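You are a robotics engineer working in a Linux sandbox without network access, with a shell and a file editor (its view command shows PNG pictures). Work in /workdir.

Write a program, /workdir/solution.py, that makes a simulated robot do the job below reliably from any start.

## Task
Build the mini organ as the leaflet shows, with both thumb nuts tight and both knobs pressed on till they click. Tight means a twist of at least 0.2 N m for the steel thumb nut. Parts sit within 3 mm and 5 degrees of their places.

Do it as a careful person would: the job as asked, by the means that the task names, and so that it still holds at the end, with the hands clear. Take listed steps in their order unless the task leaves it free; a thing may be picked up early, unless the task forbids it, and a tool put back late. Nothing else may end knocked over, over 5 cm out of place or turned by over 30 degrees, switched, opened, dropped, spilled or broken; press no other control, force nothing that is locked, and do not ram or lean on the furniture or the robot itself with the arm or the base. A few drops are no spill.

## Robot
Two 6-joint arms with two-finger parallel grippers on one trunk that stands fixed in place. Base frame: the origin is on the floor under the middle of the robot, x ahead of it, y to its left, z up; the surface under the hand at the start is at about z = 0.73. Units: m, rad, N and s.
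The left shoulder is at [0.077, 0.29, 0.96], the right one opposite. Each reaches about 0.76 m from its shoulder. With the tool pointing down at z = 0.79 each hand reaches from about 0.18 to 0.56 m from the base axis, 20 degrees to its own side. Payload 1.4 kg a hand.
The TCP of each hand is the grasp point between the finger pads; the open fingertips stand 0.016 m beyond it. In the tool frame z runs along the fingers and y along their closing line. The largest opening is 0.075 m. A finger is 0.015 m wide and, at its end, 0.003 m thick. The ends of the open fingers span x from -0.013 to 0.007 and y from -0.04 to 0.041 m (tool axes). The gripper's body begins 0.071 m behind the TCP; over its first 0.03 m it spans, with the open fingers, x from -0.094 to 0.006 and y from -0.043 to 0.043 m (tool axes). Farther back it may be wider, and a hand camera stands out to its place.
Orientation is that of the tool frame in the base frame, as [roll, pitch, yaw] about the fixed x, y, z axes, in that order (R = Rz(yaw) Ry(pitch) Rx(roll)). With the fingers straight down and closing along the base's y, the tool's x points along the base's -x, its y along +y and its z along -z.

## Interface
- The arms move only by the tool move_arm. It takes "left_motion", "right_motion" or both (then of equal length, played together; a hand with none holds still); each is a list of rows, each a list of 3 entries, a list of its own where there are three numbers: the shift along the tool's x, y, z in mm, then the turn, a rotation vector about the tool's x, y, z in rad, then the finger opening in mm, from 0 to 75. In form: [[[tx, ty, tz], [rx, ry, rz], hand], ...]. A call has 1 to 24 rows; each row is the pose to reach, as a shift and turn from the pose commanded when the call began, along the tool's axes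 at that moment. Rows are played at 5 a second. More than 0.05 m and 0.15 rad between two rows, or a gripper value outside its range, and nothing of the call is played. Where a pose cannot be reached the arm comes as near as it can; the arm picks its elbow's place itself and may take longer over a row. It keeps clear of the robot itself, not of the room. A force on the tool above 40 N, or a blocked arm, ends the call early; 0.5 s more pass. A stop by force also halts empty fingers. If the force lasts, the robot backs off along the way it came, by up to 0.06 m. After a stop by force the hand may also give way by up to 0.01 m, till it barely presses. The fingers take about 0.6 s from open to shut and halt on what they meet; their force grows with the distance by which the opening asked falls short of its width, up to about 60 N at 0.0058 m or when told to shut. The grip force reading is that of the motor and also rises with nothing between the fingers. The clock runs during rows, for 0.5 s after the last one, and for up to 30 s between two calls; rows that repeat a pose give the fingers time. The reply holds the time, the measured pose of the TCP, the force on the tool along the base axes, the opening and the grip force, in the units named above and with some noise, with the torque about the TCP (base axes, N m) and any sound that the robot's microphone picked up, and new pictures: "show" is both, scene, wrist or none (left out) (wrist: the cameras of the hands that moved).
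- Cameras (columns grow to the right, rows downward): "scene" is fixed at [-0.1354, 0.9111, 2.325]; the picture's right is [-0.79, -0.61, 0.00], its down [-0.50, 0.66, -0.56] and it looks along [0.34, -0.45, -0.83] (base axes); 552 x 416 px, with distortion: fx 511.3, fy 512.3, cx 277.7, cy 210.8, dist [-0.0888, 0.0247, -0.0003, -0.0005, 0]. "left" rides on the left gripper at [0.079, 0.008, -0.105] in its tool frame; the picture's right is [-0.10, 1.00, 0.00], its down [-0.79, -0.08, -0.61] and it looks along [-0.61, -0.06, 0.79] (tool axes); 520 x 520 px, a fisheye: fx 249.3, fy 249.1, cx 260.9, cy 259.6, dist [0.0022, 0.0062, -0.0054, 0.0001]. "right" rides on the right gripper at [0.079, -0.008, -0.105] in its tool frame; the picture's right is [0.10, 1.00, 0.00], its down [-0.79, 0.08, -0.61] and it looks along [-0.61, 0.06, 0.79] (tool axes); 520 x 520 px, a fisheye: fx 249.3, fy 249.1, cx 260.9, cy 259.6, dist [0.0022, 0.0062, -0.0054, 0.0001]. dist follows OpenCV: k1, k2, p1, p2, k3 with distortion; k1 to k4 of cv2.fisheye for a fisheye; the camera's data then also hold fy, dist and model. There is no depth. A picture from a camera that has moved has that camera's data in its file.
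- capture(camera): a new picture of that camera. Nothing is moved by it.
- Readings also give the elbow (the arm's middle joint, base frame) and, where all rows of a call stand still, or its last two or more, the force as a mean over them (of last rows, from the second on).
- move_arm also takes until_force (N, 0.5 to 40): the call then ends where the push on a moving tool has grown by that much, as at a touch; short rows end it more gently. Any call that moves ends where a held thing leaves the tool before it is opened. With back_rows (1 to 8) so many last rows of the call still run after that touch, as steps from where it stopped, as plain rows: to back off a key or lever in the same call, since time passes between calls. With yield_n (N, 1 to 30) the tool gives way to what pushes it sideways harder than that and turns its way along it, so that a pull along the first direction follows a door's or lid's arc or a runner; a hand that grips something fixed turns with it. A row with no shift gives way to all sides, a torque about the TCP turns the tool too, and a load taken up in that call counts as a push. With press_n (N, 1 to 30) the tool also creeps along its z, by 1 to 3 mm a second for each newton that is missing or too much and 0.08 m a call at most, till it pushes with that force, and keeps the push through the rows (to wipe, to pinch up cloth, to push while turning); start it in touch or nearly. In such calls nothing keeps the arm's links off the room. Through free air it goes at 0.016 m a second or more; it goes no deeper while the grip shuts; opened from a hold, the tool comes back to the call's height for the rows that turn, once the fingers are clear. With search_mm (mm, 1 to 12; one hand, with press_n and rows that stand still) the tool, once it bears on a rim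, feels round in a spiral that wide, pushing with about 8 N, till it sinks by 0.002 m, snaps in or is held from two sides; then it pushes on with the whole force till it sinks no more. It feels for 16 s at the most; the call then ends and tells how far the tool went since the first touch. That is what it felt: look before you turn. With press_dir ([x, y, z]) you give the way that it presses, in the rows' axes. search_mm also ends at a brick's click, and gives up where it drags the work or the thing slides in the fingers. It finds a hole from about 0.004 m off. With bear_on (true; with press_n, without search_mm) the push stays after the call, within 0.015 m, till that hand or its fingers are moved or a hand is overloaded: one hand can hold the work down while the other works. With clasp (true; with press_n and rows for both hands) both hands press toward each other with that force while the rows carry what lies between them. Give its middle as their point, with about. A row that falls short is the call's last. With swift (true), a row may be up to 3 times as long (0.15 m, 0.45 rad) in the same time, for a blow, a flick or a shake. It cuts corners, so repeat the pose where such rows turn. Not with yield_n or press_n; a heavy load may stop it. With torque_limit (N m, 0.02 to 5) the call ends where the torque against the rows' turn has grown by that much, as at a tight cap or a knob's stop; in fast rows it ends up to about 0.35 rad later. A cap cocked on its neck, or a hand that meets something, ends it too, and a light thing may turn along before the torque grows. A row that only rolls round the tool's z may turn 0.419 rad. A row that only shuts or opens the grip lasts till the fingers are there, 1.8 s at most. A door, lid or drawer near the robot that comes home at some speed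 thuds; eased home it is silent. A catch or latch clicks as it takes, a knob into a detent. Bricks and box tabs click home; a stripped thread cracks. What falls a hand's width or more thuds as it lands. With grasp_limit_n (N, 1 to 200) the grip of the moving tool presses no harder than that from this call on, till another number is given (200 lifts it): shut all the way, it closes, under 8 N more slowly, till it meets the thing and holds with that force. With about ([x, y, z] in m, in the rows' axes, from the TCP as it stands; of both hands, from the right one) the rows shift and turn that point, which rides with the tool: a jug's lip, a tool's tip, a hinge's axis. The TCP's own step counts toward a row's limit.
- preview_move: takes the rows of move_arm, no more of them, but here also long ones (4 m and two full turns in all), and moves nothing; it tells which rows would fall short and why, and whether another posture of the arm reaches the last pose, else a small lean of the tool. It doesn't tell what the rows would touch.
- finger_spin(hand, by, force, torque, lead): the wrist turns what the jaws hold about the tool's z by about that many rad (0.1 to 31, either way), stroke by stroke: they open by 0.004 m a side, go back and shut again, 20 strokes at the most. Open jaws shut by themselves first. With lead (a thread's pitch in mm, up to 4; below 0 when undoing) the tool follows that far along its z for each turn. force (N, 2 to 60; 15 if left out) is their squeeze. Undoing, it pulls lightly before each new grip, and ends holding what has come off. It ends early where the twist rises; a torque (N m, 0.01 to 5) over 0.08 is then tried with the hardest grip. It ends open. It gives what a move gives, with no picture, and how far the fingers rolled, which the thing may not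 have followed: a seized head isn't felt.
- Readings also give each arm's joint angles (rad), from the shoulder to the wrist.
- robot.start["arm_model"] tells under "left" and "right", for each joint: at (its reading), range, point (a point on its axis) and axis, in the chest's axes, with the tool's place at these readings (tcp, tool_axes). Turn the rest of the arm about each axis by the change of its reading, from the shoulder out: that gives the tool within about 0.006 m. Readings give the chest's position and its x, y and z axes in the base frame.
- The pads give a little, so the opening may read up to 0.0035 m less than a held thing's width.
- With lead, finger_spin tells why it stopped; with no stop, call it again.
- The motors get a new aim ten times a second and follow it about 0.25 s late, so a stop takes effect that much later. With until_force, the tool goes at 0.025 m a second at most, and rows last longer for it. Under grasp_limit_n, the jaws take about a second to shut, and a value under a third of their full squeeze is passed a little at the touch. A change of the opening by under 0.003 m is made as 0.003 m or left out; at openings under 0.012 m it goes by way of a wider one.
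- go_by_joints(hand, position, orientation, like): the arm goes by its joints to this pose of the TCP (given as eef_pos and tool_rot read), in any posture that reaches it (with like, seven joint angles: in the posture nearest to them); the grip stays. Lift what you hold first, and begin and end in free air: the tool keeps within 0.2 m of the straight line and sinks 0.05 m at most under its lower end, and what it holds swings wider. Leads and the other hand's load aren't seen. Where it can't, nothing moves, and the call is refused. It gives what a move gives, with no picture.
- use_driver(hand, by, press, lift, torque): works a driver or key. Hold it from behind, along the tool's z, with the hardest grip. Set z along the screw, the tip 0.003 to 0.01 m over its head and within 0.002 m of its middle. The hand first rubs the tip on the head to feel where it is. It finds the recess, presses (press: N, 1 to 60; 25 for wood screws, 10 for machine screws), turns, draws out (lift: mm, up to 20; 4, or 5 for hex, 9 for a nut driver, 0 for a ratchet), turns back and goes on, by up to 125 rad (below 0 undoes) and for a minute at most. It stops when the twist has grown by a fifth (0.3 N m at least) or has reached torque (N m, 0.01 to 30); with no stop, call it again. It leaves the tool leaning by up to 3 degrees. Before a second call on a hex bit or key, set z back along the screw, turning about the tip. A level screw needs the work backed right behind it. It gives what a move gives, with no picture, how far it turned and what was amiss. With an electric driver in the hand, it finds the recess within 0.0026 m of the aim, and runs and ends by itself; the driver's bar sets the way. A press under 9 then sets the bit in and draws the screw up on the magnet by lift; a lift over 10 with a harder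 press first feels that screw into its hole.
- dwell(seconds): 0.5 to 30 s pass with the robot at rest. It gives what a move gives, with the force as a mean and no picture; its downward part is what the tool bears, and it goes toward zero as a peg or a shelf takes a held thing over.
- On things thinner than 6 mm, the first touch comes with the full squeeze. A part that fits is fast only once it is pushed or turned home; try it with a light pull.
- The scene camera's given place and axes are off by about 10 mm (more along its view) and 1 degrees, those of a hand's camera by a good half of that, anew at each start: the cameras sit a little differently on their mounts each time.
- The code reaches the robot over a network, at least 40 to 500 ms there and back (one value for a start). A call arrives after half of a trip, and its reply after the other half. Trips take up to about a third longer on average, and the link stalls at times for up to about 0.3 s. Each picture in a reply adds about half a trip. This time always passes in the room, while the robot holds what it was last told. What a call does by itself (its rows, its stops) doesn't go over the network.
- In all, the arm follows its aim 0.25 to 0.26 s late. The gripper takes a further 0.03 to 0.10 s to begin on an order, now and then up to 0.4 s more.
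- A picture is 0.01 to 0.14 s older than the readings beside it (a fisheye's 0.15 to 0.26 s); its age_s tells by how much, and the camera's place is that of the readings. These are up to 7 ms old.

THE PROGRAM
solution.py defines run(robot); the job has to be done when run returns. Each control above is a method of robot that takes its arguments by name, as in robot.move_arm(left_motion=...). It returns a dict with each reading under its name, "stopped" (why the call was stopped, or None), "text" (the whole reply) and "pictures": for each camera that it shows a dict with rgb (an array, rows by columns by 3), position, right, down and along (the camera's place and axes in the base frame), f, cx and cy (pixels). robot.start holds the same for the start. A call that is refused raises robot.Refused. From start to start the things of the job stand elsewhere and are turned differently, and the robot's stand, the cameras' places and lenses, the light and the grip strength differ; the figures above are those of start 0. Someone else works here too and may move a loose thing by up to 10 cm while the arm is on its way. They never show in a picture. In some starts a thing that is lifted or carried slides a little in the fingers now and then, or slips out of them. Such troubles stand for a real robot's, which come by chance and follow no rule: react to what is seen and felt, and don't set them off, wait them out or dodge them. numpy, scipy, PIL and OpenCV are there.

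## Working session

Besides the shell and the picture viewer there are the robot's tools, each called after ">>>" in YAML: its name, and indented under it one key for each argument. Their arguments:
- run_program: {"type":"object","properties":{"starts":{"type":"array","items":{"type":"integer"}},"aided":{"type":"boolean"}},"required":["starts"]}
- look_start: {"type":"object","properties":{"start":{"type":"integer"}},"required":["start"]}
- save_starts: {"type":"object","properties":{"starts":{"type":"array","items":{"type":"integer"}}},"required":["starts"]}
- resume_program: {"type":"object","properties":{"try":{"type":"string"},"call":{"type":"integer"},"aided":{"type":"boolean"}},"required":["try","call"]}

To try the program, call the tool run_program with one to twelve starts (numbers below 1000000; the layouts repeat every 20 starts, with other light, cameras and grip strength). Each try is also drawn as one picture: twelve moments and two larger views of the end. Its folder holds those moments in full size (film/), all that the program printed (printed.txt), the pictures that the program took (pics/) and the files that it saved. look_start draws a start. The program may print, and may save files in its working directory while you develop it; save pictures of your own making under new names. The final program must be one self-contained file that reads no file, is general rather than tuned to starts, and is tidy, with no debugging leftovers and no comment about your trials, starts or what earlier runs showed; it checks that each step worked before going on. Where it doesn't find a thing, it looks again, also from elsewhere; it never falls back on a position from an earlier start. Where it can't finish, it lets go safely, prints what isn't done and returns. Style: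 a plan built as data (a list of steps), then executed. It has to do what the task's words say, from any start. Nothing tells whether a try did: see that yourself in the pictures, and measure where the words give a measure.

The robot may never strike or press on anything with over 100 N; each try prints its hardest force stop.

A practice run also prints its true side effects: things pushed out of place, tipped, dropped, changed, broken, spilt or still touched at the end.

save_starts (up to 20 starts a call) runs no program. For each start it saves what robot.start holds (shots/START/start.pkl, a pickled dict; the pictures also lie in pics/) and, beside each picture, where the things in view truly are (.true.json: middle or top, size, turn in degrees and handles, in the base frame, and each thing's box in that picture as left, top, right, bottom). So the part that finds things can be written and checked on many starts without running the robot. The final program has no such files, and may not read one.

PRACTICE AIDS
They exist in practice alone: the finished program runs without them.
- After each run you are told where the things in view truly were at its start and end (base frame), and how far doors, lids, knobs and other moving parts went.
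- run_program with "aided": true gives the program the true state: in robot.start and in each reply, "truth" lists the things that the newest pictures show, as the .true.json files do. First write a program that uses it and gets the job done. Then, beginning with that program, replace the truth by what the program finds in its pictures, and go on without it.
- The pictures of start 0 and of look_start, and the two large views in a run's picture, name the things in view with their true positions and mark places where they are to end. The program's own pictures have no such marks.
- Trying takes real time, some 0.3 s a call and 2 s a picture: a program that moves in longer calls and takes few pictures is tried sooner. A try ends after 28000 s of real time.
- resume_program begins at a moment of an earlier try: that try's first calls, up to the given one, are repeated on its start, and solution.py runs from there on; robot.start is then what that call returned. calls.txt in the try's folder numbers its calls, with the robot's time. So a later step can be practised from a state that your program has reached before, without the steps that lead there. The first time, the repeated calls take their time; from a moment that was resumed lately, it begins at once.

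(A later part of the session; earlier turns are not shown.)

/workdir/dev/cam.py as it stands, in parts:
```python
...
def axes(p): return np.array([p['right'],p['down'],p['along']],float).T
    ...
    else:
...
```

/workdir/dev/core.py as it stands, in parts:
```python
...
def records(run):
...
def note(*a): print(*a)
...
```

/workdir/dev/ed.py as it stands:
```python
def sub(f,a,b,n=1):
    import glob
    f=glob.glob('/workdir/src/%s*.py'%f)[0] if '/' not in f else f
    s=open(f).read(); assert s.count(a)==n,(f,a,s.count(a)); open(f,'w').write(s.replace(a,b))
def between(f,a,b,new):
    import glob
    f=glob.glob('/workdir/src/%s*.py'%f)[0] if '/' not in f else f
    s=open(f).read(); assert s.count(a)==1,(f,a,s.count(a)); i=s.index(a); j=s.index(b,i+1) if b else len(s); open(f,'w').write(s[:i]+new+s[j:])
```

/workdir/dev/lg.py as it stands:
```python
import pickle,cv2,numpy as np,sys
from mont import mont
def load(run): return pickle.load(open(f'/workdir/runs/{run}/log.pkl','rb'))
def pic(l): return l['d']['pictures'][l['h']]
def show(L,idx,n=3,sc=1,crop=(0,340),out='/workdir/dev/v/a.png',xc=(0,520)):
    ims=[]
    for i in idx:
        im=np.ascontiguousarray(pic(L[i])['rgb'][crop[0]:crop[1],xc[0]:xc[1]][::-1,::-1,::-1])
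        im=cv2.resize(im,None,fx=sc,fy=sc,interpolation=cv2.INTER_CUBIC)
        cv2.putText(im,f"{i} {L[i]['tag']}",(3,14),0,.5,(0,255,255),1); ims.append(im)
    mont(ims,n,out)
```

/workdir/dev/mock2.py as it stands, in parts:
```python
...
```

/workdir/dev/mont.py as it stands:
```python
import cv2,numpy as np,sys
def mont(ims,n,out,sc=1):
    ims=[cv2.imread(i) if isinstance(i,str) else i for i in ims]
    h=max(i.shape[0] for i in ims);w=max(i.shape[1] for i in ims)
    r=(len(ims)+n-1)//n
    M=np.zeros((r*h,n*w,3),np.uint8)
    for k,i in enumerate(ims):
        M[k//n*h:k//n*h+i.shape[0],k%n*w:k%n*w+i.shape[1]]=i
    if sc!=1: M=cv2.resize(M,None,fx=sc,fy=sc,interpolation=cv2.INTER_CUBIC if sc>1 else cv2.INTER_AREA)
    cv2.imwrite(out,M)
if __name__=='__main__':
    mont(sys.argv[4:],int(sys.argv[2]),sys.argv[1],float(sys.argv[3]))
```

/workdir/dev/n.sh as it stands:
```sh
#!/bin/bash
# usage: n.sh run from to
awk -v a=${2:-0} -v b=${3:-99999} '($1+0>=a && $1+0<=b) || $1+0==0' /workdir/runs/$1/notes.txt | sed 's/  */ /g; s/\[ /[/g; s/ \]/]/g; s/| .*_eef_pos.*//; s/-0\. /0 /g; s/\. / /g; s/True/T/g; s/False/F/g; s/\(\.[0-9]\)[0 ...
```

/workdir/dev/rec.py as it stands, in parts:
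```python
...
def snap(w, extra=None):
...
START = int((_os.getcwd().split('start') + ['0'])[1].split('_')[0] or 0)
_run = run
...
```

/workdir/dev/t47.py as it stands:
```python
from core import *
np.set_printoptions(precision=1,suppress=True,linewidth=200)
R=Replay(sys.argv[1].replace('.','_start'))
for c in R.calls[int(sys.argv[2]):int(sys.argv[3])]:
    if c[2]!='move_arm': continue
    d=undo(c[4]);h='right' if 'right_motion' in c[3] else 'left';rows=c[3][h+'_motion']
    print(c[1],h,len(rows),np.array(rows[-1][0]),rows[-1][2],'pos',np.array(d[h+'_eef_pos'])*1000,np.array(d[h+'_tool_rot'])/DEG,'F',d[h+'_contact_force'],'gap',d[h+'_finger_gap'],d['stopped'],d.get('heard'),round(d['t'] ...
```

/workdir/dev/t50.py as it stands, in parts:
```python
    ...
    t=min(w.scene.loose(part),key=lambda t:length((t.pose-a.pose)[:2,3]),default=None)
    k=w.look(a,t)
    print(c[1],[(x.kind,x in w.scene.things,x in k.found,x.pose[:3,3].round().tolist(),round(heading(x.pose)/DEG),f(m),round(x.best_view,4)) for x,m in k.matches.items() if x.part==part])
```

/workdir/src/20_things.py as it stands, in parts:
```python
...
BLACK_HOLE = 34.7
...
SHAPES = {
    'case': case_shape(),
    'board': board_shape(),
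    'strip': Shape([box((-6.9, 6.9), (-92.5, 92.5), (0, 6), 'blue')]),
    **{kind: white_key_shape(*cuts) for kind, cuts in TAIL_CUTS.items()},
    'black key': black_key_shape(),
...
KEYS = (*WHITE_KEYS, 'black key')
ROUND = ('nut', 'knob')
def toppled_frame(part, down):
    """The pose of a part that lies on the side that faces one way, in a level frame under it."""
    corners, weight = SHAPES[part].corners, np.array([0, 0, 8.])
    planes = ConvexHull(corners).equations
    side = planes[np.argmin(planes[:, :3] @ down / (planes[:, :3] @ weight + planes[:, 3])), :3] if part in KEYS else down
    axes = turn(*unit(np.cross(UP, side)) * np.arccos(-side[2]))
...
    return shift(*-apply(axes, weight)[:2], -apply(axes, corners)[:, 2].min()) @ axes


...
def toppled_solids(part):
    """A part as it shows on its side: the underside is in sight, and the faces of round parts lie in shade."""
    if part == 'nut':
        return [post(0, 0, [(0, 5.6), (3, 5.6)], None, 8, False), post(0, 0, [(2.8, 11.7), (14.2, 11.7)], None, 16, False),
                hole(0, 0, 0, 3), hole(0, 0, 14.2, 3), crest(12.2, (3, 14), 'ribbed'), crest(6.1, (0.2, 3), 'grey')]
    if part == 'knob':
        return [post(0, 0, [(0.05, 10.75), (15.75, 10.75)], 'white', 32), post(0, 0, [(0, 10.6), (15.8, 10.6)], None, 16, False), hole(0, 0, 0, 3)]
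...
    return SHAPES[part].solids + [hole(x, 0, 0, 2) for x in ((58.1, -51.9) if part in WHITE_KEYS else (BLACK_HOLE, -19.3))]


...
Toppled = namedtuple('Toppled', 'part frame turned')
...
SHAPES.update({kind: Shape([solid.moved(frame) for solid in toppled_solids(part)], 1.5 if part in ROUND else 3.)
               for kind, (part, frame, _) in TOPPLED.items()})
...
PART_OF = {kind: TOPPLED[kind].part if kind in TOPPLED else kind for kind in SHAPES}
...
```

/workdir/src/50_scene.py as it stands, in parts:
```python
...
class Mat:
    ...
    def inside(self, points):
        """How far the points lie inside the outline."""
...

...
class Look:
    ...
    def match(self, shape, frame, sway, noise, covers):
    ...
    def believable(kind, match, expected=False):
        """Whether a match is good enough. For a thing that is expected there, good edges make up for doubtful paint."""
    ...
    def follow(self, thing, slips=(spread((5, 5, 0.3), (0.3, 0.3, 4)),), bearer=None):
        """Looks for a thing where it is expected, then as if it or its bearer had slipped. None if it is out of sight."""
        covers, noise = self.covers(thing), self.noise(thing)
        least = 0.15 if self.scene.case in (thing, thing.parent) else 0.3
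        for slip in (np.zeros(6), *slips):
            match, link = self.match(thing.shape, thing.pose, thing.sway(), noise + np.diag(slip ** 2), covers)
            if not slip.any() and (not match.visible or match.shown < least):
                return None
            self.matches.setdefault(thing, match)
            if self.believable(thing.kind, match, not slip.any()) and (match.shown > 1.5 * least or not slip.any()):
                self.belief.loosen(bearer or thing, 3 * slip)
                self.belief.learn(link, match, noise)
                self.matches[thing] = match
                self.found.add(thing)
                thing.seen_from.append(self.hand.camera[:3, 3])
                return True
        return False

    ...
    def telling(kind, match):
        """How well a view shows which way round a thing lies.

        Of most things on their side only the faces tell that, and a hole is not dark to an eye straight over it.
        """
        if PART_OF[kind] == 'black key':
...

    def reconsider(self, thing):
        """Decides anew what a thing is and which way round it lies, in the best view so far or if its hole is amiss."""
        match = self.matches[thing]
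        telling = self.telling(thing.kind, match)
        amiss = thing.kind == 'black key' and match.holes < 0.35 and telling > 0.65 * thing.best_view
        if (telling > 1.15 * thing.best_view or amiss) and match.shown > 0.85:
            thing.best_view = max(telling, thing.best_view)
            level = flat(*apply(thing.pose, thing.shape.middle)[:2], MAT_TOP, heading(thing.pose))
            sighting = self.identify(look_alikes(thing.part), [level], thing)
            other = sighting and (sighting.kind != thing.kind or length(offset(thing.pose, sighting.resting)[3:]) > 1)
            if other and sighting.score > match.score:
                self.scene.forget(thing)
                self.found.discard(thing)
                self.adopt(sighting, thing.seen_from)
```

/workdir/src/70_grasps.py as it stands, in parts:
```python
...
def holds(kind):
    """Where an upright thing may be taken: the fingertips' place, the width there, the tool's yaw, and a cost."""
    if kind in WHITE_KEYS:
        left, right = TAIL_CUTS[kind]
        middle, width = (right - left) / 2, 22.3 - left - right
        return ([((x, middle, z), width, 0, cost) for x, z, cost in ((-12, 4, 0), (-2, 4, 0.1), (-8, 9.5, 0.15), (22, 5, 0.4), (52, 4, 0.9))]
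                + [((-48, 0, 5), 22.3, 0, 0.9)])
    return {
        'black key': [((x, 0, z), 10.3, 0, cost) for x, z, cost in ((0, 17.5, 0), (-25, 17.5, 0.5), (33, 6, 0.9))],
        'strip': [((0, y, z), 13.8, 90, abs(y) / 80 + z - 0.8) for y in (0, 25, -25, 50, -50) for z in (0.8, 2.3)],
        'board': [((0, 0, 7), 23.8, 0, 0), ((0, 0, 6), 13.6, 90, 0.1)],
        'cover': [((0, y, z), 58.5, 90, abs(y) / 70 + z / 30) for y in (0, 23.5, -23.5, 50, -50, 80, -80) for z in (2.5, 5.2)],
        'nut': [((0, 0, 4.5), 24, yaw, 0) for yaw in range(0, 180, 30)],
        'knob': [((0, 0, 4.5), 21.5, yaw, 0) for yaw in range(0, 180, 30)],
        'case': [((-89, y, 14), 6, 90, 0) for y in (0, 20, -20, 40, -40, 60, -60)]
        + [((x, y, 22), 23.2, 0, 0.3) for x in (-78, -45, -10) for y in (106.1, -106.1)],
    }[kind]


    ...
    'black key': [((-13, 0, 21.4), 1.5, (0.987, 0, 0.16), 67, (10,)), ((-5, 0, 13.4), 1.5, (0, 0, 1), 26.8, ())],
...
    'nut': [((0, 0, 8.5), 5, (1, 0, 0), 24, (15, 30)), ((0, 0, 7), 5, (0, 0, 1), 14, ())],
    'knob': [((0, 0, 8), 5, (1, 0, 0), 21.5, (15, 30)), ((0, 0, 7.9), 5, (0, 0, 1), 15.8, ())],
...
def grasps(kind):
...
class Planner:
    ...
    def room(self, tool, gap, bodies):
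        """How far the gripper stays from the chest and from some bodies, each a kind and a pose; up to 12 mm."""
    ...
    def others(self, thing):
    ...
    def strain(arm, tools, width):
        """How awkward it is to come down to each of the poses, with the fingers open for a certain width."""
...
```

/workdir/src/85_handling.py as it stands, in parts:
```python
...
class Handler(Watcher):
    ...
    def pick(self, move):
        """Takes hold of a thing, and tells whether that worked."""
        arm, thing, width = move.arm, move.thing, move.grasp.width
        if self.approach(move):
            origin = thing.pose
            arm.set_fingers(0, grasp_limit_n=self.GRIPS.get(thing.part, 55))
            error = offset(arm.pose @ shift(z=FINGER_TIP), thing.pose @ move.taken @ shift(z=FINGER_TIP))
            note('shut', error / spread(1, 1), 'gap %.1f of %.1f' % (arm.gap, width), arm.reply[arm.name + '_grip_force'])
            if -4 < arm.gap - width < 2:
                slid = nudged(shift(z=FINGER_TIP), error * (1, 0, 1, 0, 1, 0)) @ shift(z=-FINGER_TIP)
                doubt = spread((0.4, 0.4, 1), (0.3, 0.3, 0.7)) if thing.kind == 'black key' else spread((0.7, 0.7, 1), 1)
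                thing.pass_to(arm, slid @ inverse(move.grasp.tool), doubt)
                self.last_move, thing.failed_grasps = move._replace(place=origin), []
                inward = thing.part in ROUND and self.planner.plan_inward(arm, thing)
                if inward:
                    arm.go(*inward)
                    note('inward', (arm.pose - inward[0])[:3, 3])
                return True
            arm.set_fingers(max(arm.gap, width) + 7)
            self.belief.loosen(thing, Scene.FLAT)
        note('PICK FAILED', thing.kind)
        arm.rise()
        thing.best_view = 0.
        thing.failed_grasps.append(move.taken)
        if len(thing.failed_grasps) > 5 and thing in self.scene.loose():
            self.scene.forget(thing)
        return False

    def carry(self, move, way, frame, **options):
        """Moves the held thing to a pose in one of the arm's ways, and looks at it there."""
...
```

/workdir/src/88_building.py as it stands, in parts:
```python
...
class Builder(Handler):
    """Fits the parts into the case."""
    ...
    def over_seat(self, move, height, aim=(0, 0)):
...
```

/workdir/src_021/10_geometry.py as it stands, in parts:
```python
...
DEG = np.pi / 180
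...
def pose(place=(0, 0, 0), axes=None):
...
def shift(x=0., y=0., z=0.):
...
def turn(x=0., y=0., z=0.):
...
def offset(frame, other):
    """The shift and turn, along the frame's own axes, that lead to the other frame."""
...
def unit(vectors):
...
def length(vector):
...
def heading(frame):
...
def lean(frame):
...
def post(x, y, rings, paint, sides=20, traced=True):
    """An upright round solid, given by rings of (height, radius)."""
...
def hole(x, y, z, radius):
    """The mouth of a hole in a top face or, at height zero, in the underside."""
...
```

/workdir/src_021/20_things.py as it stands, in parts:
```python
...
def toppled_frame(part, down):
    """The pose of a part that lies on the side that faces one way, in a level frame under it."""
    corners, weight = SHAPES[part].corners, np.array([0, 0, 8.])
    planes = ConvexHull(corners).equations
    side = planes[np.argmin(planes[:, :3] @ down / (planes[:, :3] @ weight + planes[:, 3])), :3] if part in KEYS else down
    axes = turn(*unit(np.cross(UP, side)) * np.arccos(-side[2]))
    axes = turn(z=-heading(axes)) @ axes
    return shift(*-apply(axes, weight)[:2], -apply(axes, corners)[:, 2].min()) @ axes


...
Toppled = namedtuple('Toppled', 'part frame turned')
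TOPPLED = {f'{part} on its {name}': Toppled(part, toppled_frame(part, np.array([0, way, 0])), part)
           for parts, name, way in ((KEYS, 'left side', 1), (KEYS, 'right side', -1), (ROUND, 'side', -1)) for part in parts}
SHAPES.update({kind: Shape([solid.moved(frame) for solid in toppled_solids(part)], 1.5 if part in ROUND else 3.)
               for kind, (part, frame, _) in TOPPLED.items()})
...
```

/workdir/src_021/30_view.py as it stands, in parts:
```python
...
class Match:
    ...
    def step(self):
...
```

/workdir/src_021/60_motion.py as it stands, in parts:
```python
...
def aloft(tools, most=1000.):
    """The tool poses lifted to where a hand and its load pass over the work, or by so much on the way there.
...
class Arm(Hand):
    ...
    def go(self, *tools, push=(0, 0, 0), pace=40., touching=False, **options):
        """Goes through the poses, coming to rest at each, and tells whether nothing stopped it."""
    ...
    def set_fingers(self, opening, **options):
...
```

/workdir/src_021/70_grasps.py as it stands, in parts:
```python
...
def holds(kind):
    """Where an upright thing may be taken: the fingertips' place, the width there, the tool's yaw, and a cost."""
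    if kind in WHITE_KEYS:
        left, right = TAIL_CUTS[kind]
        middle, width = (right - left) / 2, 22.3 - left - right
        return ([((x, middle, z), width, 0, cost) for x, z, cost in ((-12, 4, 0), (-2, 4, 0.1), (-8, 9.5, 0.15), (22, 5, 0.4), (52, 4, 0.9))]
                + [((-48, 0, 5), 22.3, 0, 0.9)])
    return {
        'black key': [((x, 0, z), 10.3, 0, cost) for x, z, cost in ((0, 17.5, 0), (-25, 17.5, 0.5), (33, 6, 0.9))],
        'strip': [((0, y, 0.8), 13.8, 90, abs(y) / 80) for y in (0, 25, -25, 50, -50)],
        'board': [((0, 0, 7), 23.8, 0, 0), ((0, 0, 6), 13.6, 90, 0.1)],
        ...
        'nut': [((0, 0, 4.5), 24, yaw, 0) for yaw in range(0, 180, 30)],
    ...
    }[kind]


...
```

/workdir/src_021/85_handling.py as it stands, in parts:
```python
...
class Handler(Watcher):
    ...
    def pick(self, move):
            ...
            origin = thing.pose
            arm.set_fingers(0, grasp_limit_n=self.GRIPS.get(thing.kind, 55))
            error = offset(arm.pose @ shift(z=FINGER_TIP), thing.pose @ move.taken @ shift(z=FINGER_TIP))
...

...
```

```bash
cd /workdir/dev; python - <<'E'
from ed import *
sub('70',"[((0, y, 0.8), 13.8, 90, abs(y) / 80) for y in (0, 25, -25, 50, -50)]","[((0, y, z), 13.8, 90, abs(y) / 80 + z - 0.8) for y in (0, 25, -25, 50, -50) for z in (0.8, 2.3)]")
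sub('70',"""    'nut': [((0, 0, 8.5), 5,""","""    'strip': [((0, 9.25, 4), 2, (0, 0, 1), 8, (40,))],
    'nut': [((0, 0, 8.5), 5,""")
sub('20',"""    return SHAPES[part].solids + [hole(x, 0, 0, 2)""","""    if part == 'strip':
        return SHAPES[part].solids + [post(0, y, [(6, 5), (8, 5)], 'blue', 12) for y in np.linspace(-83.25, 83.25, 10)]
    return SHAPES[part].solids + [hole(x, 0, 0, 2)""")
sub('20',"""TOPPLED = {f'{part} on its {name}': Toppled(part, toppled_frame(part, np.array([0, way, 0])), part)
           for parts, name, way in ((KEYS, 'left side', 1), (KEYS, 'right side', -1), (ROUND, 'side', -1)) for part in parts}
""","""SIDES = [(KEYS, 'left side', (0, 1, 0)), (KEYS, 'right side', (0, -1, 0)), (ROUND, 'side', (0, -1, 0)), (['strip'], 'side', (1, 0, 0))]
TOPPLED = {f'{part} on its {name}': Toppled(part, toppled_frame(part, np.array(down)), part) for parts, name, down in SIDES for part in parts}
""")
sub('20',"""    axes = turn(z=-heading(axes)) @ axes
""","""    axes = turn(z=-np.arcsin(axes[1, 0])) @ axes
""")
between('50','        x, y, z = abs(match.eye)','    def reconsider','''        if PART_OF[kind] == 'black key':
            return match.detail * (kind in TOPPLED or unit(abs(match.eye) - (BLACK_HOLE, 0, 0))[2] < np.cos(10 * DEG))
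        facing = abs(unit(match.eye) @ TOPPLED[kind].frame[:3, 2]) if kind.endswith('side') else 0.4
        return match.detail * np.clip(4 * facing - 0.6, 0, 1.2)

''')
sub('85',"self.GRIPS.get(thing.kind, 55)","self.GRIPS.get(thing.part, 55)")
E
python - <<'E'
import sys; sys.argv=['']
from core import *
print(TOPPLED['strip on its side'].frame, TOPPLED['C/F key on its right side'].frame)
print([(round(g.cost,1),g.outcome,round(lean(g.rest@g.tool)/DEG)) for g in grasps('strip on its side')])
E
sed -e 's/k=w.look(a,t)/[w.scene.forget(t) for t in w.scene.loose(part)];k=w.look(a,search=True)/' -e 's/^    print(c\[1\],.*/    print(c[1],[(x.kind,x.pose[:3,3].round().tolist(),round(heading(x.pose)\/DEG),m.eye.round(),round(float(x.best_view),4)) for x,m in k.matches.items() if x.part==part])/' t50.py > t53.py; python t53.py 020.130 71 98 strip > /tmp/a.txt & ls ../runs/020_start134/snap* | head -4; wait; cat /tmp/a.txt
```

```text
[[ 0.   0.   1.  -8. ]
 [ 0.   1.   0.   0. ]
 [-1.   0.   0.   6.9]
 [ 0.   0.   0.   1. ]] [[ 1.    0.06  0.   -0.  ]
 [ 0.    0.   -1.    8.  ]
 [-0.06  1.    0.    9.62]
 [ 0.    0.    0.    1.  ]]
[(11.1, 'strip on its side', 143), (11.0, 'strip on its side', 152), (10.7, 'strip on its side', 165), (10.4, 'strip on its side', 180), (1.4, 'strip', 130), (10.7, 'strip on its side', 165), (11.0, 'strip on its side', 150), (11.3, 'strip on its side', 136), (11.1, 'strip on its side', 143), (11.0, 'strip on its side', 152), (10.7, 'strip on its side', 165), (10.4, 'strip on its side', 180), (1.4, 'strip', 130), (10.7, 'strip on its side', 165), (11.0, 'strip on its side', 150), (11.3, 'strip on its side', 136)]
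../runs/020_start134/snap_0015.pkl
../runs/020_start134/snap_0027.pkl
../runs/020_start134/snap_0160.pkl
../runs/020_start134/snap_0172.pkl
       strip 138 2.02(e0.98 p0.94 c0.99 h0.50 sh1.00 su0.9 d0.0047)
73 [('strip', [395.0, 316.0, 738.0], 135, array([  7.,  87., 181.]), 0.0047)]
       strip 138 2.00(e0.96 p0.94 c0.99 h0.50 sh1.00 su1.1 d0.0053)
74 [('strip', [395.0, 316.0, 738.0], 135, array([  6.,  87., 119.]), 0.0053)]
81 []
       strip on its side 132 1.53(e0.58 p0.76 c0.98 h0.50 sh1.00 su1.3 d0.0039)
       strip on its side -48 1.76(e0.76 p0.86 c0.99 h0.50 sh1.00 su1.2 d0.0038)
84 [('strip on its side', [407.0, 305.0, 738.0], -46, array([-69., -50., 239.]), 0.0019)]
       strip on its side 132 1.54(e0.57 p0.79 c0.99 h0.50 sh1.00 su0.8 d0.0037)
       strip on its side -48 1.88(e0.85 p0.90 c1.00 h0.50 sh1.00 su0.7 d0.0036)
85 [('strip on its side', [407.0, 305.0, 738.0], -46, array([-92.,  57., 240.]), 0.0029)]
       strip on its side 132 1.59(e0.62 p0.80 c0.99 h0.50 sh0.73 su1.8 d0.0020)
       strip on its side -48 1.78(e0.79 p0.90 c0.94 h0.50 sh0.72 su1.0 d0.0019)
86 [('strip on its side', [402.0, 300.0, 738.0], -46, array([-69.,  92., 233.]), 0.0009)]
       strip on its side 132 1.53(e0.56 p0.80 c0.99 h0.50 sh1.00 su0.7 d0.0036)
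       strip on its side -48 1.90(e0.87 p0.91 c1.00 h0.50 sh1.00 su0.7 d0.0035)
87 [('strip on its side', [407.0, 305.0, 738.0], -46, array([-112.,   38.,  239.]), 0.0038)]
       strip on its side 132 1.53(e0.56 p0.79 c1.00 h0.50 sh0.94 su0.8 d0.0028)
       strip on its side -48 1.87(e0.87 p0.85 c1.00 h0.50 sh0.93 su0.7 d0.0026)
88 [('strip on its side', [407.0, 305.0, 738.0], -46, array([-176.,  -29.,  239.]), 0.0031)]
       strip on its side -48 1.54(e0.56 p0.89 c0.94 h0.50 sh1.00 su1.5 d0.0031)
89 [('strip on its side', [409.0, 307.0, 738.0], -46, array([ -48., -160.,  241.]), 0.0002)]
       strip on its side 138 1.56(e0.60 p0.86 c0.92 h0.50 sh1.00 su1.1 d0.0038)
       strip on its side -42 1.51(e0.56 p0.82 c0.92 h0.50 sh1.00 su0.8 d0.0038)
90 [('strip on its side', [406.0, 319.0, 738.0], 134, array([-47.,  78., 238.]), 0.0005)]
       strip on its side 132 1.57(e0.61 p0.80 c0.98 h0.50 sh0.86 su1.0 d0.0021)
       strip on its side -48 1.92(e0.93 p0.85 c0.99 h0.50 sh0.85 su0.9 d0.0020)
91 [('strip on its side', [407.0, 305.0, 738.0], -46, array([-194.,  -78.,  241.]), 0.0024)]
       strip on its side 132 1.54(e0.57 p0.79 c0.99 h0.50 sh1.00 su0.7 d0.0038)
       strip on its side -48 1.81(e0.79 p0.90 c0.98 h0.50 sh1.00 su0.7 d0.0037)
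92 [('strip on its side', [407.0, 305.0, 738.0], -46, array([-88.,  29., 242.]), 0.0028)]
93 []
95 []
96 []
97 []
```

```bash
cd /workdir/dev; W=150 ./n.sh 021_start169 246 256 | tail -8; python t47.py 021.169 257 266 | cut -c1-150; python v.py -s 1.1 -n 3 021.169:258,259,260,263,293,294
```

```text
247 725 carry TT [1.9 -0.2 1.4 -0.1 -0.1 -0.3] at [0.8 0 16.7 -0.4 -0.4 0.1]
248 727 carry TT [1.9 -0.3 1.5 -0.1 -0.1 -0.4] at [0.9 -0.5 1.2 -0.4 -0.4 0.1]
250 731 SEATED black key T [-0.1 0.9 0.9 -0.5 -0.4 -0.3]
250 731 STEP put the cover on
250 731 PLAN ('cover', [474.0, -221.0], 'right', 'cost 1.3', [0.0, 0.0, 4.0], 'pitch 20', F)
253 744 pick cover T moved [0 0 0 0 0 0.] miss [1.4 0 2.9]
254 747 pick cover T moved [0 0 0 0 0 0.] miss [-0.8 1.3 0.9]
256 751 shut [-0.3 -1 -0.5 0.1 -0.1 -0.5] gap 57.2 of 58.5 55.7
257 right 20 [-300.3   73.6   -1.9] 0.0 pos [410.5  60.5 855.4] [177.2  19.1 -86.9] F [-2.8, -1.7, -0.9] gap 0.0572 None None 755.5
258 right 5 [ 4.6 -0.3 12.8] 0.0 pos [410.1  59.9 843.1] [177.3  19.1 -86.9] F [0.6, 0.1, -0.8] gap 0.0572 None None 757.3
259 right 5 [ 6.  -3.3 19. ] 0.0 pos [411.   61.6 822. ] [176.3  19.3 -87.6] F [-0.5, -0.9, -0.9] gap 0.0572 None None 759.4
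260 right 4 [-1.1 -2.  -3.4] 0.0 pos [412.8  62.  821.7] [176.8  19.6 -87.8] F [0.9, 1.3, -0.6] gap 0.0572 None None 761.3
261 right 5 [ 4.9  0.2 11.8] 0.0 pos [415.6  62.2 820.9] [177.7  20.  -87.3] F [-0.3, -0.6, 1.9] gap 0.0572 None None 763.4
262 right 23 [-3.1 -5.5 -4.5] 0.0 pos [418.8  63.4 821. ] [177.1  19.6 -87.4] F [-2.5, -1.1, -0.4] gap 0.0572 None None 769.2
263 right 4 [-0.8  6.3  0.8] 0.0 pos [417.3  64.5 821.1] [177.6  20.2 -87.1] F [3.1, 1.6, 1.2] gap 0.0572 None None 770.8
264 right 5 [ -6.7  -6.2 -14.6] 0.0 pos [418.8  64.2 830.6] [177.8  20.3 -87.1] F [0.2, 0.3, -1.1] gap 0.0572 None None 772.9
265 right 4 [3.7 7.8 3.8] 0.0 pos [412.2  61.5 825. ] [176.6  19.6 -87.3] F [-4.9, -3.9, -1.5] gap 0.0572 None None 774.7
021.169 258 [('cove', 'hand', '0.91 0.94 1.00 1.50 0.94 1.15')]
021.169 259 [('cove', 'hand', '0.92 0.96 0.98 1.50 0.94 0.26')]
021.169 260 [('cove', 'hand', '0.92 0.95 0.99 1.50 0.94 0.17')]
021.169 263 [('cove', 'hand', '0.93 0.95 0.99 1.50 0.94 0.05')]
021.169 293 [('cove', 'hand', '0.92 0.95 1.00 1.50 0.94 0.73')]
021.169 294 [('cove', 'hand', '0.92 0.94 1.00 1.50 0.94 0.10')]
```

View /workdir/dev/v/a.png

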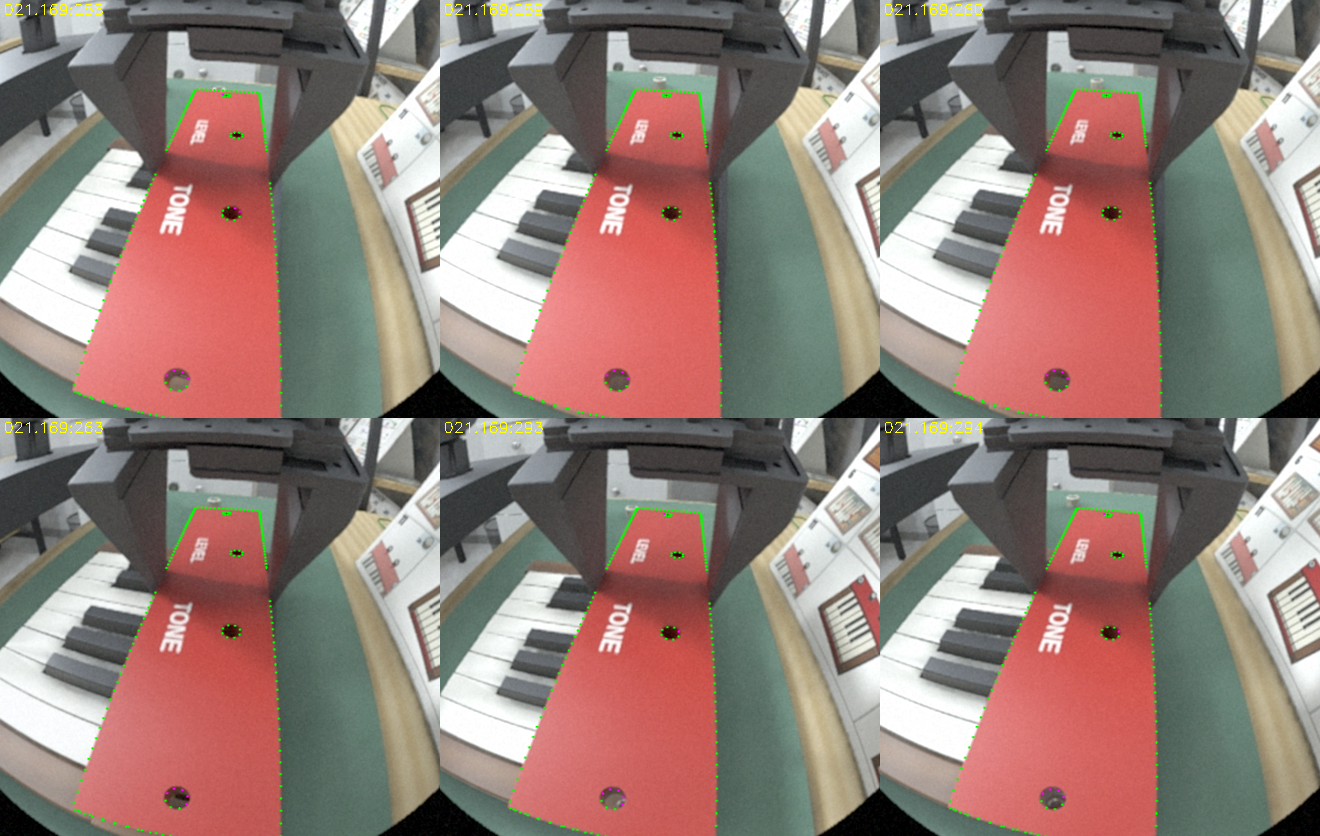

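```bash
cd /workdir/dev; python t47.py 021.169 293 297 | cut -c1-150; cat > t54.py <<'E'
from core import *
for r in records(sys.argv[1].replace('.','_start')):
    if r[0]=='look' and int(sys.argv[2])<=r[1]<=int(sys.argv[3]):
        c=[t for t in r[4]['things'] if t[0]=='case'][0][1]
        print(r[1],r[2],c[:3,3],round(heading(c)/DEG,2),[np.array(m['sc']) for m in r[3] if m['kind']=='case'],r[4]['tool'][:3,3])
E
python t54.py 021.169 244 300 | awk 'NR<10 || NR>22'
```

```text
293 right 19 [-30.3 208.8  21.8] 0.0 pos [423.8  55.9 846.6] [177.7  19.  -92.5] F [-1.8, -2.3, -1.3] gap 0.0572 None None 851.4
294 right 5 [ 4.8  0.7 23.9] 0.0 pos [423.2  59.6 823.8] [178.   19.3 -92. ] F [-0.6, -0.5, -0.8] gap 0.0572 None None 853.5
295 right 4 [ 3.8 -0.4 10. ] 0.0 pos [424.   59.3 812.7] [177.9  19.7 -92.1] F [6.0, 4.8, -1.8] gap 0.0572 None None 855.5
296 right 5 [ 6.4 -2.2 12.5] 0.0 pos [423.8  60.  801.1] [178.   19.8 -92.1] F [1.7, -0.2, 1.0] gap 0.0572 None None 857.7
244 left [362.08  63.01 736.53] -0.78 [array([0.79, 0.79, 1.  , 0.5 , 0.46, 0.71])] [366.41  16.12 812.98]
245 left [362.08  63.02 736.53] -0.78 [array([0.78, 0.84, 1.  , 0.5 , 0.47, 0.91])] [366.66  16.2  812.11]
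246 left [362.08  63.02 736.53] -0.78 [array([0.77, 0.84, 1.  , 0.5 , 0.47, 0.25])] [367.69  16.87 812.01]
247 left [362.07  63.02 736.53] -0.78 [array([0.76, 0.81, 1.  , 0.5 , 0.45, 0.54])] [368.05  16.26 805.75]
248 left [362.06  63.02 736.53] -0.78 [array([0.76, 0.82, 0.99, 0.5 , 0.43, 0.48])] [368.2   15.83 790.06]
250 left [362.05  63.03 736.53] -0.78 [array([0.77, 0.82, 1.  , 0.5 , 0.54, 0.39])] [370.04  14.49 860.81]
253 right [362.06  63.01 736.52] -0.79 [array([0.6 , 0.45, 1.  , 0.5 , 0.51, 0.89])] [ 475.01 -226.51  830.34]
254 right [348.77  59.93 736.26] 5.26 [array([0.6 , 0.52, 0.97, 0.5 , 0.42, 2.07])] [ 472.86 -230.29  772.17]
258 right [348.77  59.93 736.26] 5.26 [] [409.51  57.54 843.21]
278 right [348.77  59.93 736.26] 5.26 [] [415.78  59.85 820.56]
280 right [348.77  59.93 736.26] 5.26 [] [415.04  59.35 820.96]
284 right [359.68  62.85 736.28] -0.16 [array([0.64, 0.73, 0.95, 0.5 , 0.29, 3.28])] [ 377.75 -151.66  800.95]
287 right [360.58  62.74 736.24] -0.4 [array([0.79, 0.73, 1.  , 0.5 , 0.42, 1.19])] [ 380.43 -149.33  861.73]
288 right [360.61  62.73 736.27] -0.38 [array([0.77, 0.75, 1.  , 0.5 , 0.34, 0.38])] [ 377.62 -151.82  828.04]
289 right [360.88  62.75 736.26] -0.43 [array([0.68, 0.79, 0.87, 0.5 , 0.21, 0.9 ])] [ 372.96 -150.95  771.42]
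293 right [360.88  62.75 736.26] -0.43 [] [423.42  53.4  847.  ]
294 right [360.88  62.75 736.26] -0.43 [] [422.67  56.74 824.07]
295 right [360.88  62.75 736.26] -0.43 [] [422.7   56.98 812.96]
296 right [360.88  62.75 736.26] -0.43 [] [422.8   57.2  801.39]
298 right [361.17  62.79 736.3 ] -0.47 [] [425.56  58.97 863.74]
300 left [361.16  62.79 736.3 ] -0.47 [] [248.46 412.33 829.05]
```

```bash
cd /workdir/dev; cat > t55.py <<'E'
"""jumps of the case estimate"""
from core import *
for d in sorted(sum((glob.glob('/workdir/runs/%s_start*'%r) for r in sys.argv[1:]),[])):
    prev=None;pulls=[int(l.split()[0]) for l in open(d+'/notes.txt') if ' case at ' in l]
    for r in records(d.split('/')[-1]):
        if r[0]=='look':
            c=[t[1] for t in r[4]['things'] if t[0]=='case']
            if not c: continue
            if prev is not None and r[1]>16 and r[1] not in pulls:
                o=offset(prev,c[0])
                if length(o[:2])>3 or abs(o[5])>1.2*DEG: print(d[-12:],r[1],r[2][0],o[:2].round(1),round(o[5]/DEG,1),[(m['kind'],np.array(m['sc'])) for m in r[3] if m['kind']=='case' or m['kind']=='cover' and m['parent']=='case'],(r[4]['camera']-c[0])[:3,3].round())
            prev=c[0]
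E
python t55.py 019 020 021
```

```text
021_start169 254 r [-13.2  -3.3] 6.0 [('case', array([0.6 , 0.52, 0.97, 0.5 , 0.42, 2.07]))] [ 135. -404.  114.]
021_start169 284 r [11.1  1.9] -5.4 [('case', array([0.64, 0.73, 0.95, 0.5 , 0.29, 3.28]))] [ -95. -225.  143.]
```

```bash
cd /workdir/dev; python - <<'E'
from ed import *
sub('50',"""            self.matches.setdefault(thing, match)
            if self.believable(thing.kind, match, not slip.any()) and (match.shown > 1.5 * least or not slip.any()):
""","""            unmoved = self.matches.setdefault(thing, match)
            doubtful = slip.any() and (match.shown < 1.5 * least or bearer and match.edges < unmoved.edges + 0.2)
            if self.believable(thing.kind, match, not slip.any()) and not doubtful:
""")
E
cat > x8.py <<'E'
T_MAX = 2300
_attempt = attempt
def attempt(robot, builder, step):
    note('STEP', step.name); builder.step_name = step.name
    if robot.t > T_MAX and 'hands' not in step.name: return False
    ok = _attempt(robot, builder, step); snap(builder)
    if not ok: print('FAILED', step.name); note('FAILED', step.name)
    return True
ATTEMPTS = 4
_rng = np.random.default_rng(START)
_k = START % 12
DROPS = {**({'black key': 55, 'strip': 8} if _k % 2 else {}), **({'nut': 65} if _k % 3 == 2 else {})}
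OVER = [['contact strip', 'board'][_k % 2]] + ['right thumb'] * (_k % 3 < 2) + ['right knob'] * (_k % 3 == 2) + ['black key 5'] * (_k in (0, 4)) + ['the F key'] * (_k == 2) + ['the B key'] * (_k == 8) + ['cover'] * (_k in (6, 10))
_bring = Builder.fetch
def _fetch(w, part, seat):
    move = _bring(w, part, seat)
    if part in DROPS and w.scene.mat.inside(move.arm.pose[:3, 3]) > 55:
        arm, tilt = move.arm, DROPS[part] * DEG
        tools = [aloft(arm.pose, h) @ shift(z=10) @ turn(x=s * tilt) @ shift(z=-10) for s in (1, -1) for h in [_rng.uniform(45, 60) if tilt else _rng.uniform(60, 100)]]
        tool = min(tools, key=lambda t: arm.strain(t)[0] + 99 * (w.planner.room(t, 50, w.planner.others(move.thing)) < 3))
        if np.isfinite(arm.strain(tool)[0]) and w.planner.room(tool, 50, w.planner.others(move.thing)) > 3:
            del DROPS[part]; note('DROP', part, tool[:3, 3])
            arm.go(pose(tool[:3, 3], arm.pose), tool); arm.set_fingers(move.grasp.width + 40); arm.go(shift(z=25) @ tool); arm.set_fingers(0)
            w.carry(move, arm.go, move.thing.pose)
    return move
Builder.fetch = _fetch
_over = Builder.bring_over
def _bring_over(w, part, seat):
    move = _over(w, part, seat); arm = move.arm
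    for name in list(OVER):
        if name in w.step_name:
            OVER.remove(name); note('DROP over seat', part)
            if part == 'nut' and _k % 3 == 0: w.carry(move, arm.go, w.over_seat(move, 11, (0, 24)))
            arm.set_fingers(move.grasp.width + 6); arm.go(shift(z=12) @ arm.pose); arm.set_fingers(0)
            w.carry(move, arm.go, move.thing.pose)
    return move
Builder.bring_over = _bring_over
def experiment(r): _run(r)
E
(python mock2.py 019.116 2>&1 | tail -4) & (python mock2.py 019.112 2>&1 | tail -4); wait; python mock.py 019.100 x8.py 188 2>&1 | grep -E "DROP|FAILED|done|Error|Trace" | head; python t4.py 2>&1 | tail -2; head -5 t4.py
```

```text
019.116 left 0 [] calls 358 t 969 cpu 43 picks 24 []
019.112 left 0 [] calls 428 t 1157 cpu 62 picks 29 []
Traceback (most recent call last):
NameError: name '_run' is not defined. Did you mean: 'run'?
                          ~~~~~~~~^^^
IndexError: list index out of range
from core import *
def istrue(sc,s,t):
    T=aligned_truth(sc,s);c=apply(t.pose,(t.shape.low+t.shape.high)/2);d=[length(c-x['f'][:3,3]) for x in T];j=int(np.argmin(d))
    if d[j]>14 or t.kind in ROUND: return None
    dy=wrapped(heading(t.pose)-heading(T[j]['f']))/DEG
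```

```bash
cd /workdir/dev; cat build.sh; cat x8.py; ls ../src; wc -l ../src/*
```

```text
#!/bin/bash
# usage: build.sh [experiment file]
cd /workdir
if [ -z "$1" ]; then cat src/[0-9]*.py | grep -v '^ *note(' > solution.py; else cat src/[0-9]*.py dev/rec.py dev/$1 > solution.py; fi
python -m py_compile solution.py && rm -rf __pycache__ && wc -l solution.py
T_MAX = 2300
_attempt = attempt
def attempt(robot, builder, step):
    note('STEP', step.name); builder.step_name = step.name
    if robot.t > T_MAX and 'hands' not in step.name: return False
    ok = _attempt(robot, builder, step); snap(builder)
    if not ok: print('FAILED', step.name); note('FAILED', step.name)
    return True
ATTEMPTS = 4
_rng = np.random.default_rng(START)
_k = START % 12
DROPS = {**({'black key': 55, 'strip': 8} if _k % 2 else {}), **({'nut': 65} if _k % 3 == 2 else {})}
OVER = [['contact strip', 'board'][_k % 2]] + ['right thumb'] * (_k % 3 < 2) + ['right knob'] * (_k % 3 == 2) + ['black key 5'] * (_k in (0, 4)) + ['the F key'] * (_k == 2) + ['the B key'] * (_k == 8) + ['cover'] * (_k in (6, 10))
_bring = Builder.fetch
def _fetch(w, part, seat):
    move = _bring(w, part, seat)
    if part in DROPS and w.scene.mat.inside(move.arm.pose[:3, 3]) > 55:
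        arm, tilt = move.arm, DROPS[part] * DEG
        tools = [aloft(arm.pose, h) @ shift(z=10) @ turn(x=s * tilt) @ shift(z=-10) for s in (1, -1) for h in [_rng.uniform(45, 60) if tilt else _rng.uniform(60, 100)]]
        tool = min(tools, key=lambda t: arm.strain(t)[0] + 99 * (w.planner.room(t, 50, w.planner.others(move.thing)) < 3))
        if np.isfinite(arm.strain(tool)[0]) and w.planner.room(tool, 50, w.planner.others(move.thing)) > 3:
            del DROPS[part]; note('DROP', part, tool[:3, 3])
            arm.go(pose(tool[:3, 3], arm.pose), tool); arm.set_fingers(move.grasp.width + 40); arm.go(shift(z=25) @ tool); arm.set_fingers(0)
            w.carry(move, arm.go, move.thing.pose)
    return move
Builder.fetch = _fetch
_over = Builder.bring_over
def _bring_over(w, part, seat):
    move = _over(w, part, seat); arm = move.arm
    for name in list(OVER):
        if name in w.step_name:
            OVER.remove(name); note('DROP over seat', part)
            if part == 'nut' and _k % 3 == 0: w.carry(move, arm.go, w.over_seat(move, 11, (0, 24)))
            arm.set_fingers(move.grasp.width + 6); arm.go(shift(z=12) @ arm.pose); arm.set_fingers(0)
            w.carry(move, arm.go, move.thing.pose)
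    return move
Builder.bring_over = _bring_over
def experiment(r): _run(r)
00_head.py
10_geometry.py
20_things.py
30_view.py
40_belief.py
50_scene.py
60_motion.py
70_grasps.py
80_worker.py
85_handling.py
88_building.py
90_plan.py
    15 ../src/00_head.py
   208 ../src/10_geometry.py
   169 ../src/20_things.py
   314 ../src/30_view.py
   215 ../src/40_belief.py
   412 ../src/50_scene.py
   215 ../src/60_motion.py
   335 ../src/70_grasps.py
   102 ../src/80_worker.py
   143 ../src/85_handling.py
   294 ../src/88_building.py
    46 ../src/90_plan.py
  2468 total
```

```bash
cd /workdir/dev; ./build.sh x8.py; cat rec.py; (timeout 500 python mock2.py 019.116 | tail -5); ls ../runs | tail -3
```

```text
2564 solution.py

# ================= development recorder
import os as _os, pickle as _pk, time as _time, traceback as _tb
np.set_printoptions(precision=1, suppress=True, linewidth=200)
cv2.setNumThreads(1)
try:
    import ctypes as _ct
        for _n in ('scipy_openblas_set_num_threads64_', 'scipy_openblas_set_num_threads', 'openblas_set_num_threads'):
            if hasattr(_ct.CDLL(_l), _n): getattr(_ct.CDLL(_l), _n)(1)
except Exception: pass
class Rec:
    me = None
    def __init__(s, robot):
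        s.r, s.start, s.Refused, s.n, s.t, s.picn = robot, robot.start, robot.Refused, 0, robot.start.get('t', 0), {'left': 0, 'right': 0}
        s.f = open('rec.pkl', 'wb'); s.txt = open('notes.txt', 'w'); Rec.me = s; s.put('start', {}, robot.start)
    def put(s, name, kw, d):
        d = dict(d); pics = d.get('pictures') or {}
        for k in pics: s.picn[k] = s.n
        d['pictures'] = {k: dict(v, rgb=cv2.imencode('.png', v['rgb'])[1]) for k, v in pics.items()}
        s.t = d.get('t', s.t); _pk.dump(('call', s.n, name, kw, d), s.f); s.f.flush()
        if d.get('stopped') or 'as far as' in d.get('text', ''): note('STOP', name, d.get('stopped'), d['text'][:200].replace('\n', ' | '))
        for line in d.get('text', '').split('\n'):
            if 'heard' in line: note('SOUND', line[:150])
    def __getattr__(s, name):
        if name.startswith('__'): raise AttributeError(name)
        def call(**kw):
            d = getattr(s.r, name)(**kw); s.n += 1; s.put(name, kw, d); return d
        return call
def note(*a):
    if Rec.me: print('%3d %5.0f' % (Rec.me.n, Rec.me.t), *a, file=Rec.me.txt, flush=True)
    else: print(*a)
class _P(_pk.Pickler):
    def persistent_id(s, o):
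        if o is Rec.me and o is not None: return ('robot',)
        if isinstance(o, type) and globals().get(o.__name__) is o: return ('cls', o.__name__)
def unsnap(path, robot):
    class U(_pk.Unpickler):
        def persistent_load(s, p): return robot if p[0] == 'robot' else globals()[p[1]]
    return U(open(path, 'rb')).load()
def snap(w, extra=None):
    with open('snap_%04d.pkl' % Rec.me.n, 'wb') as f: _P(f).dump((w, extra))
_look = Watcher.look
def _look2(self, arm, *a, **k):
    t0 = _time.process_time(); before = list(self.scene.things); look = _look(self, arm, *a, **k)
    ms = [dict(kind=t.kind, parent=getattr(t.parent, 'kind', t.parent and 'hand'), ok=look.believable(t.kind, m), pose=m.pose, step=m.step, uv=m.search_lines()[0] if len(m.index) else [], hits=getattr(m, 'hits', []),
               sc=[m.edges, m.paint, m.clear, m.holes, m.shown, m.surprise]) for t, m in look.matches.items()]
    if before != self.scene.things: note('things +', [t.kind for t in self.scene.things if t not in before], '-', [t.kind for t in before if t not in self.scene.things])
    if Rec.me: _pk.dump(('look', Rec.me.picn[arm.name], arm.name, ms, dict(camera=arm.camera, tool=arm.pose, gap=arm.gap, errors=arm.errors.copy(), things=[(t.kind, t.pose, getattr(t.parent, 'kind', t.parent and 'hand')) for t in self.scene.things], cpu=_time.process_time() - t0)), Rec.me.f)
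    return look
Watcher.look = _look2
START = int((_os.getcwd().split('start') + ['0'])[1].split('_')[0] or 0)
_run = run
def run(robot):
    r = Rec(robot)
    try: experiment(r)
    except Exception: note(_tb.format_exc()); print(_tb.format_exc()[-400:])
    note('end cpu', _time.process_time()); r.f.close(); print('calls', r.n, 't', r.t, 'cpu %.0f' % _time.process_time())
019.116 left 0 [] calls 358 t 969 cpu 31 picks 24 []
021_start176
021_start178
021_start179
```

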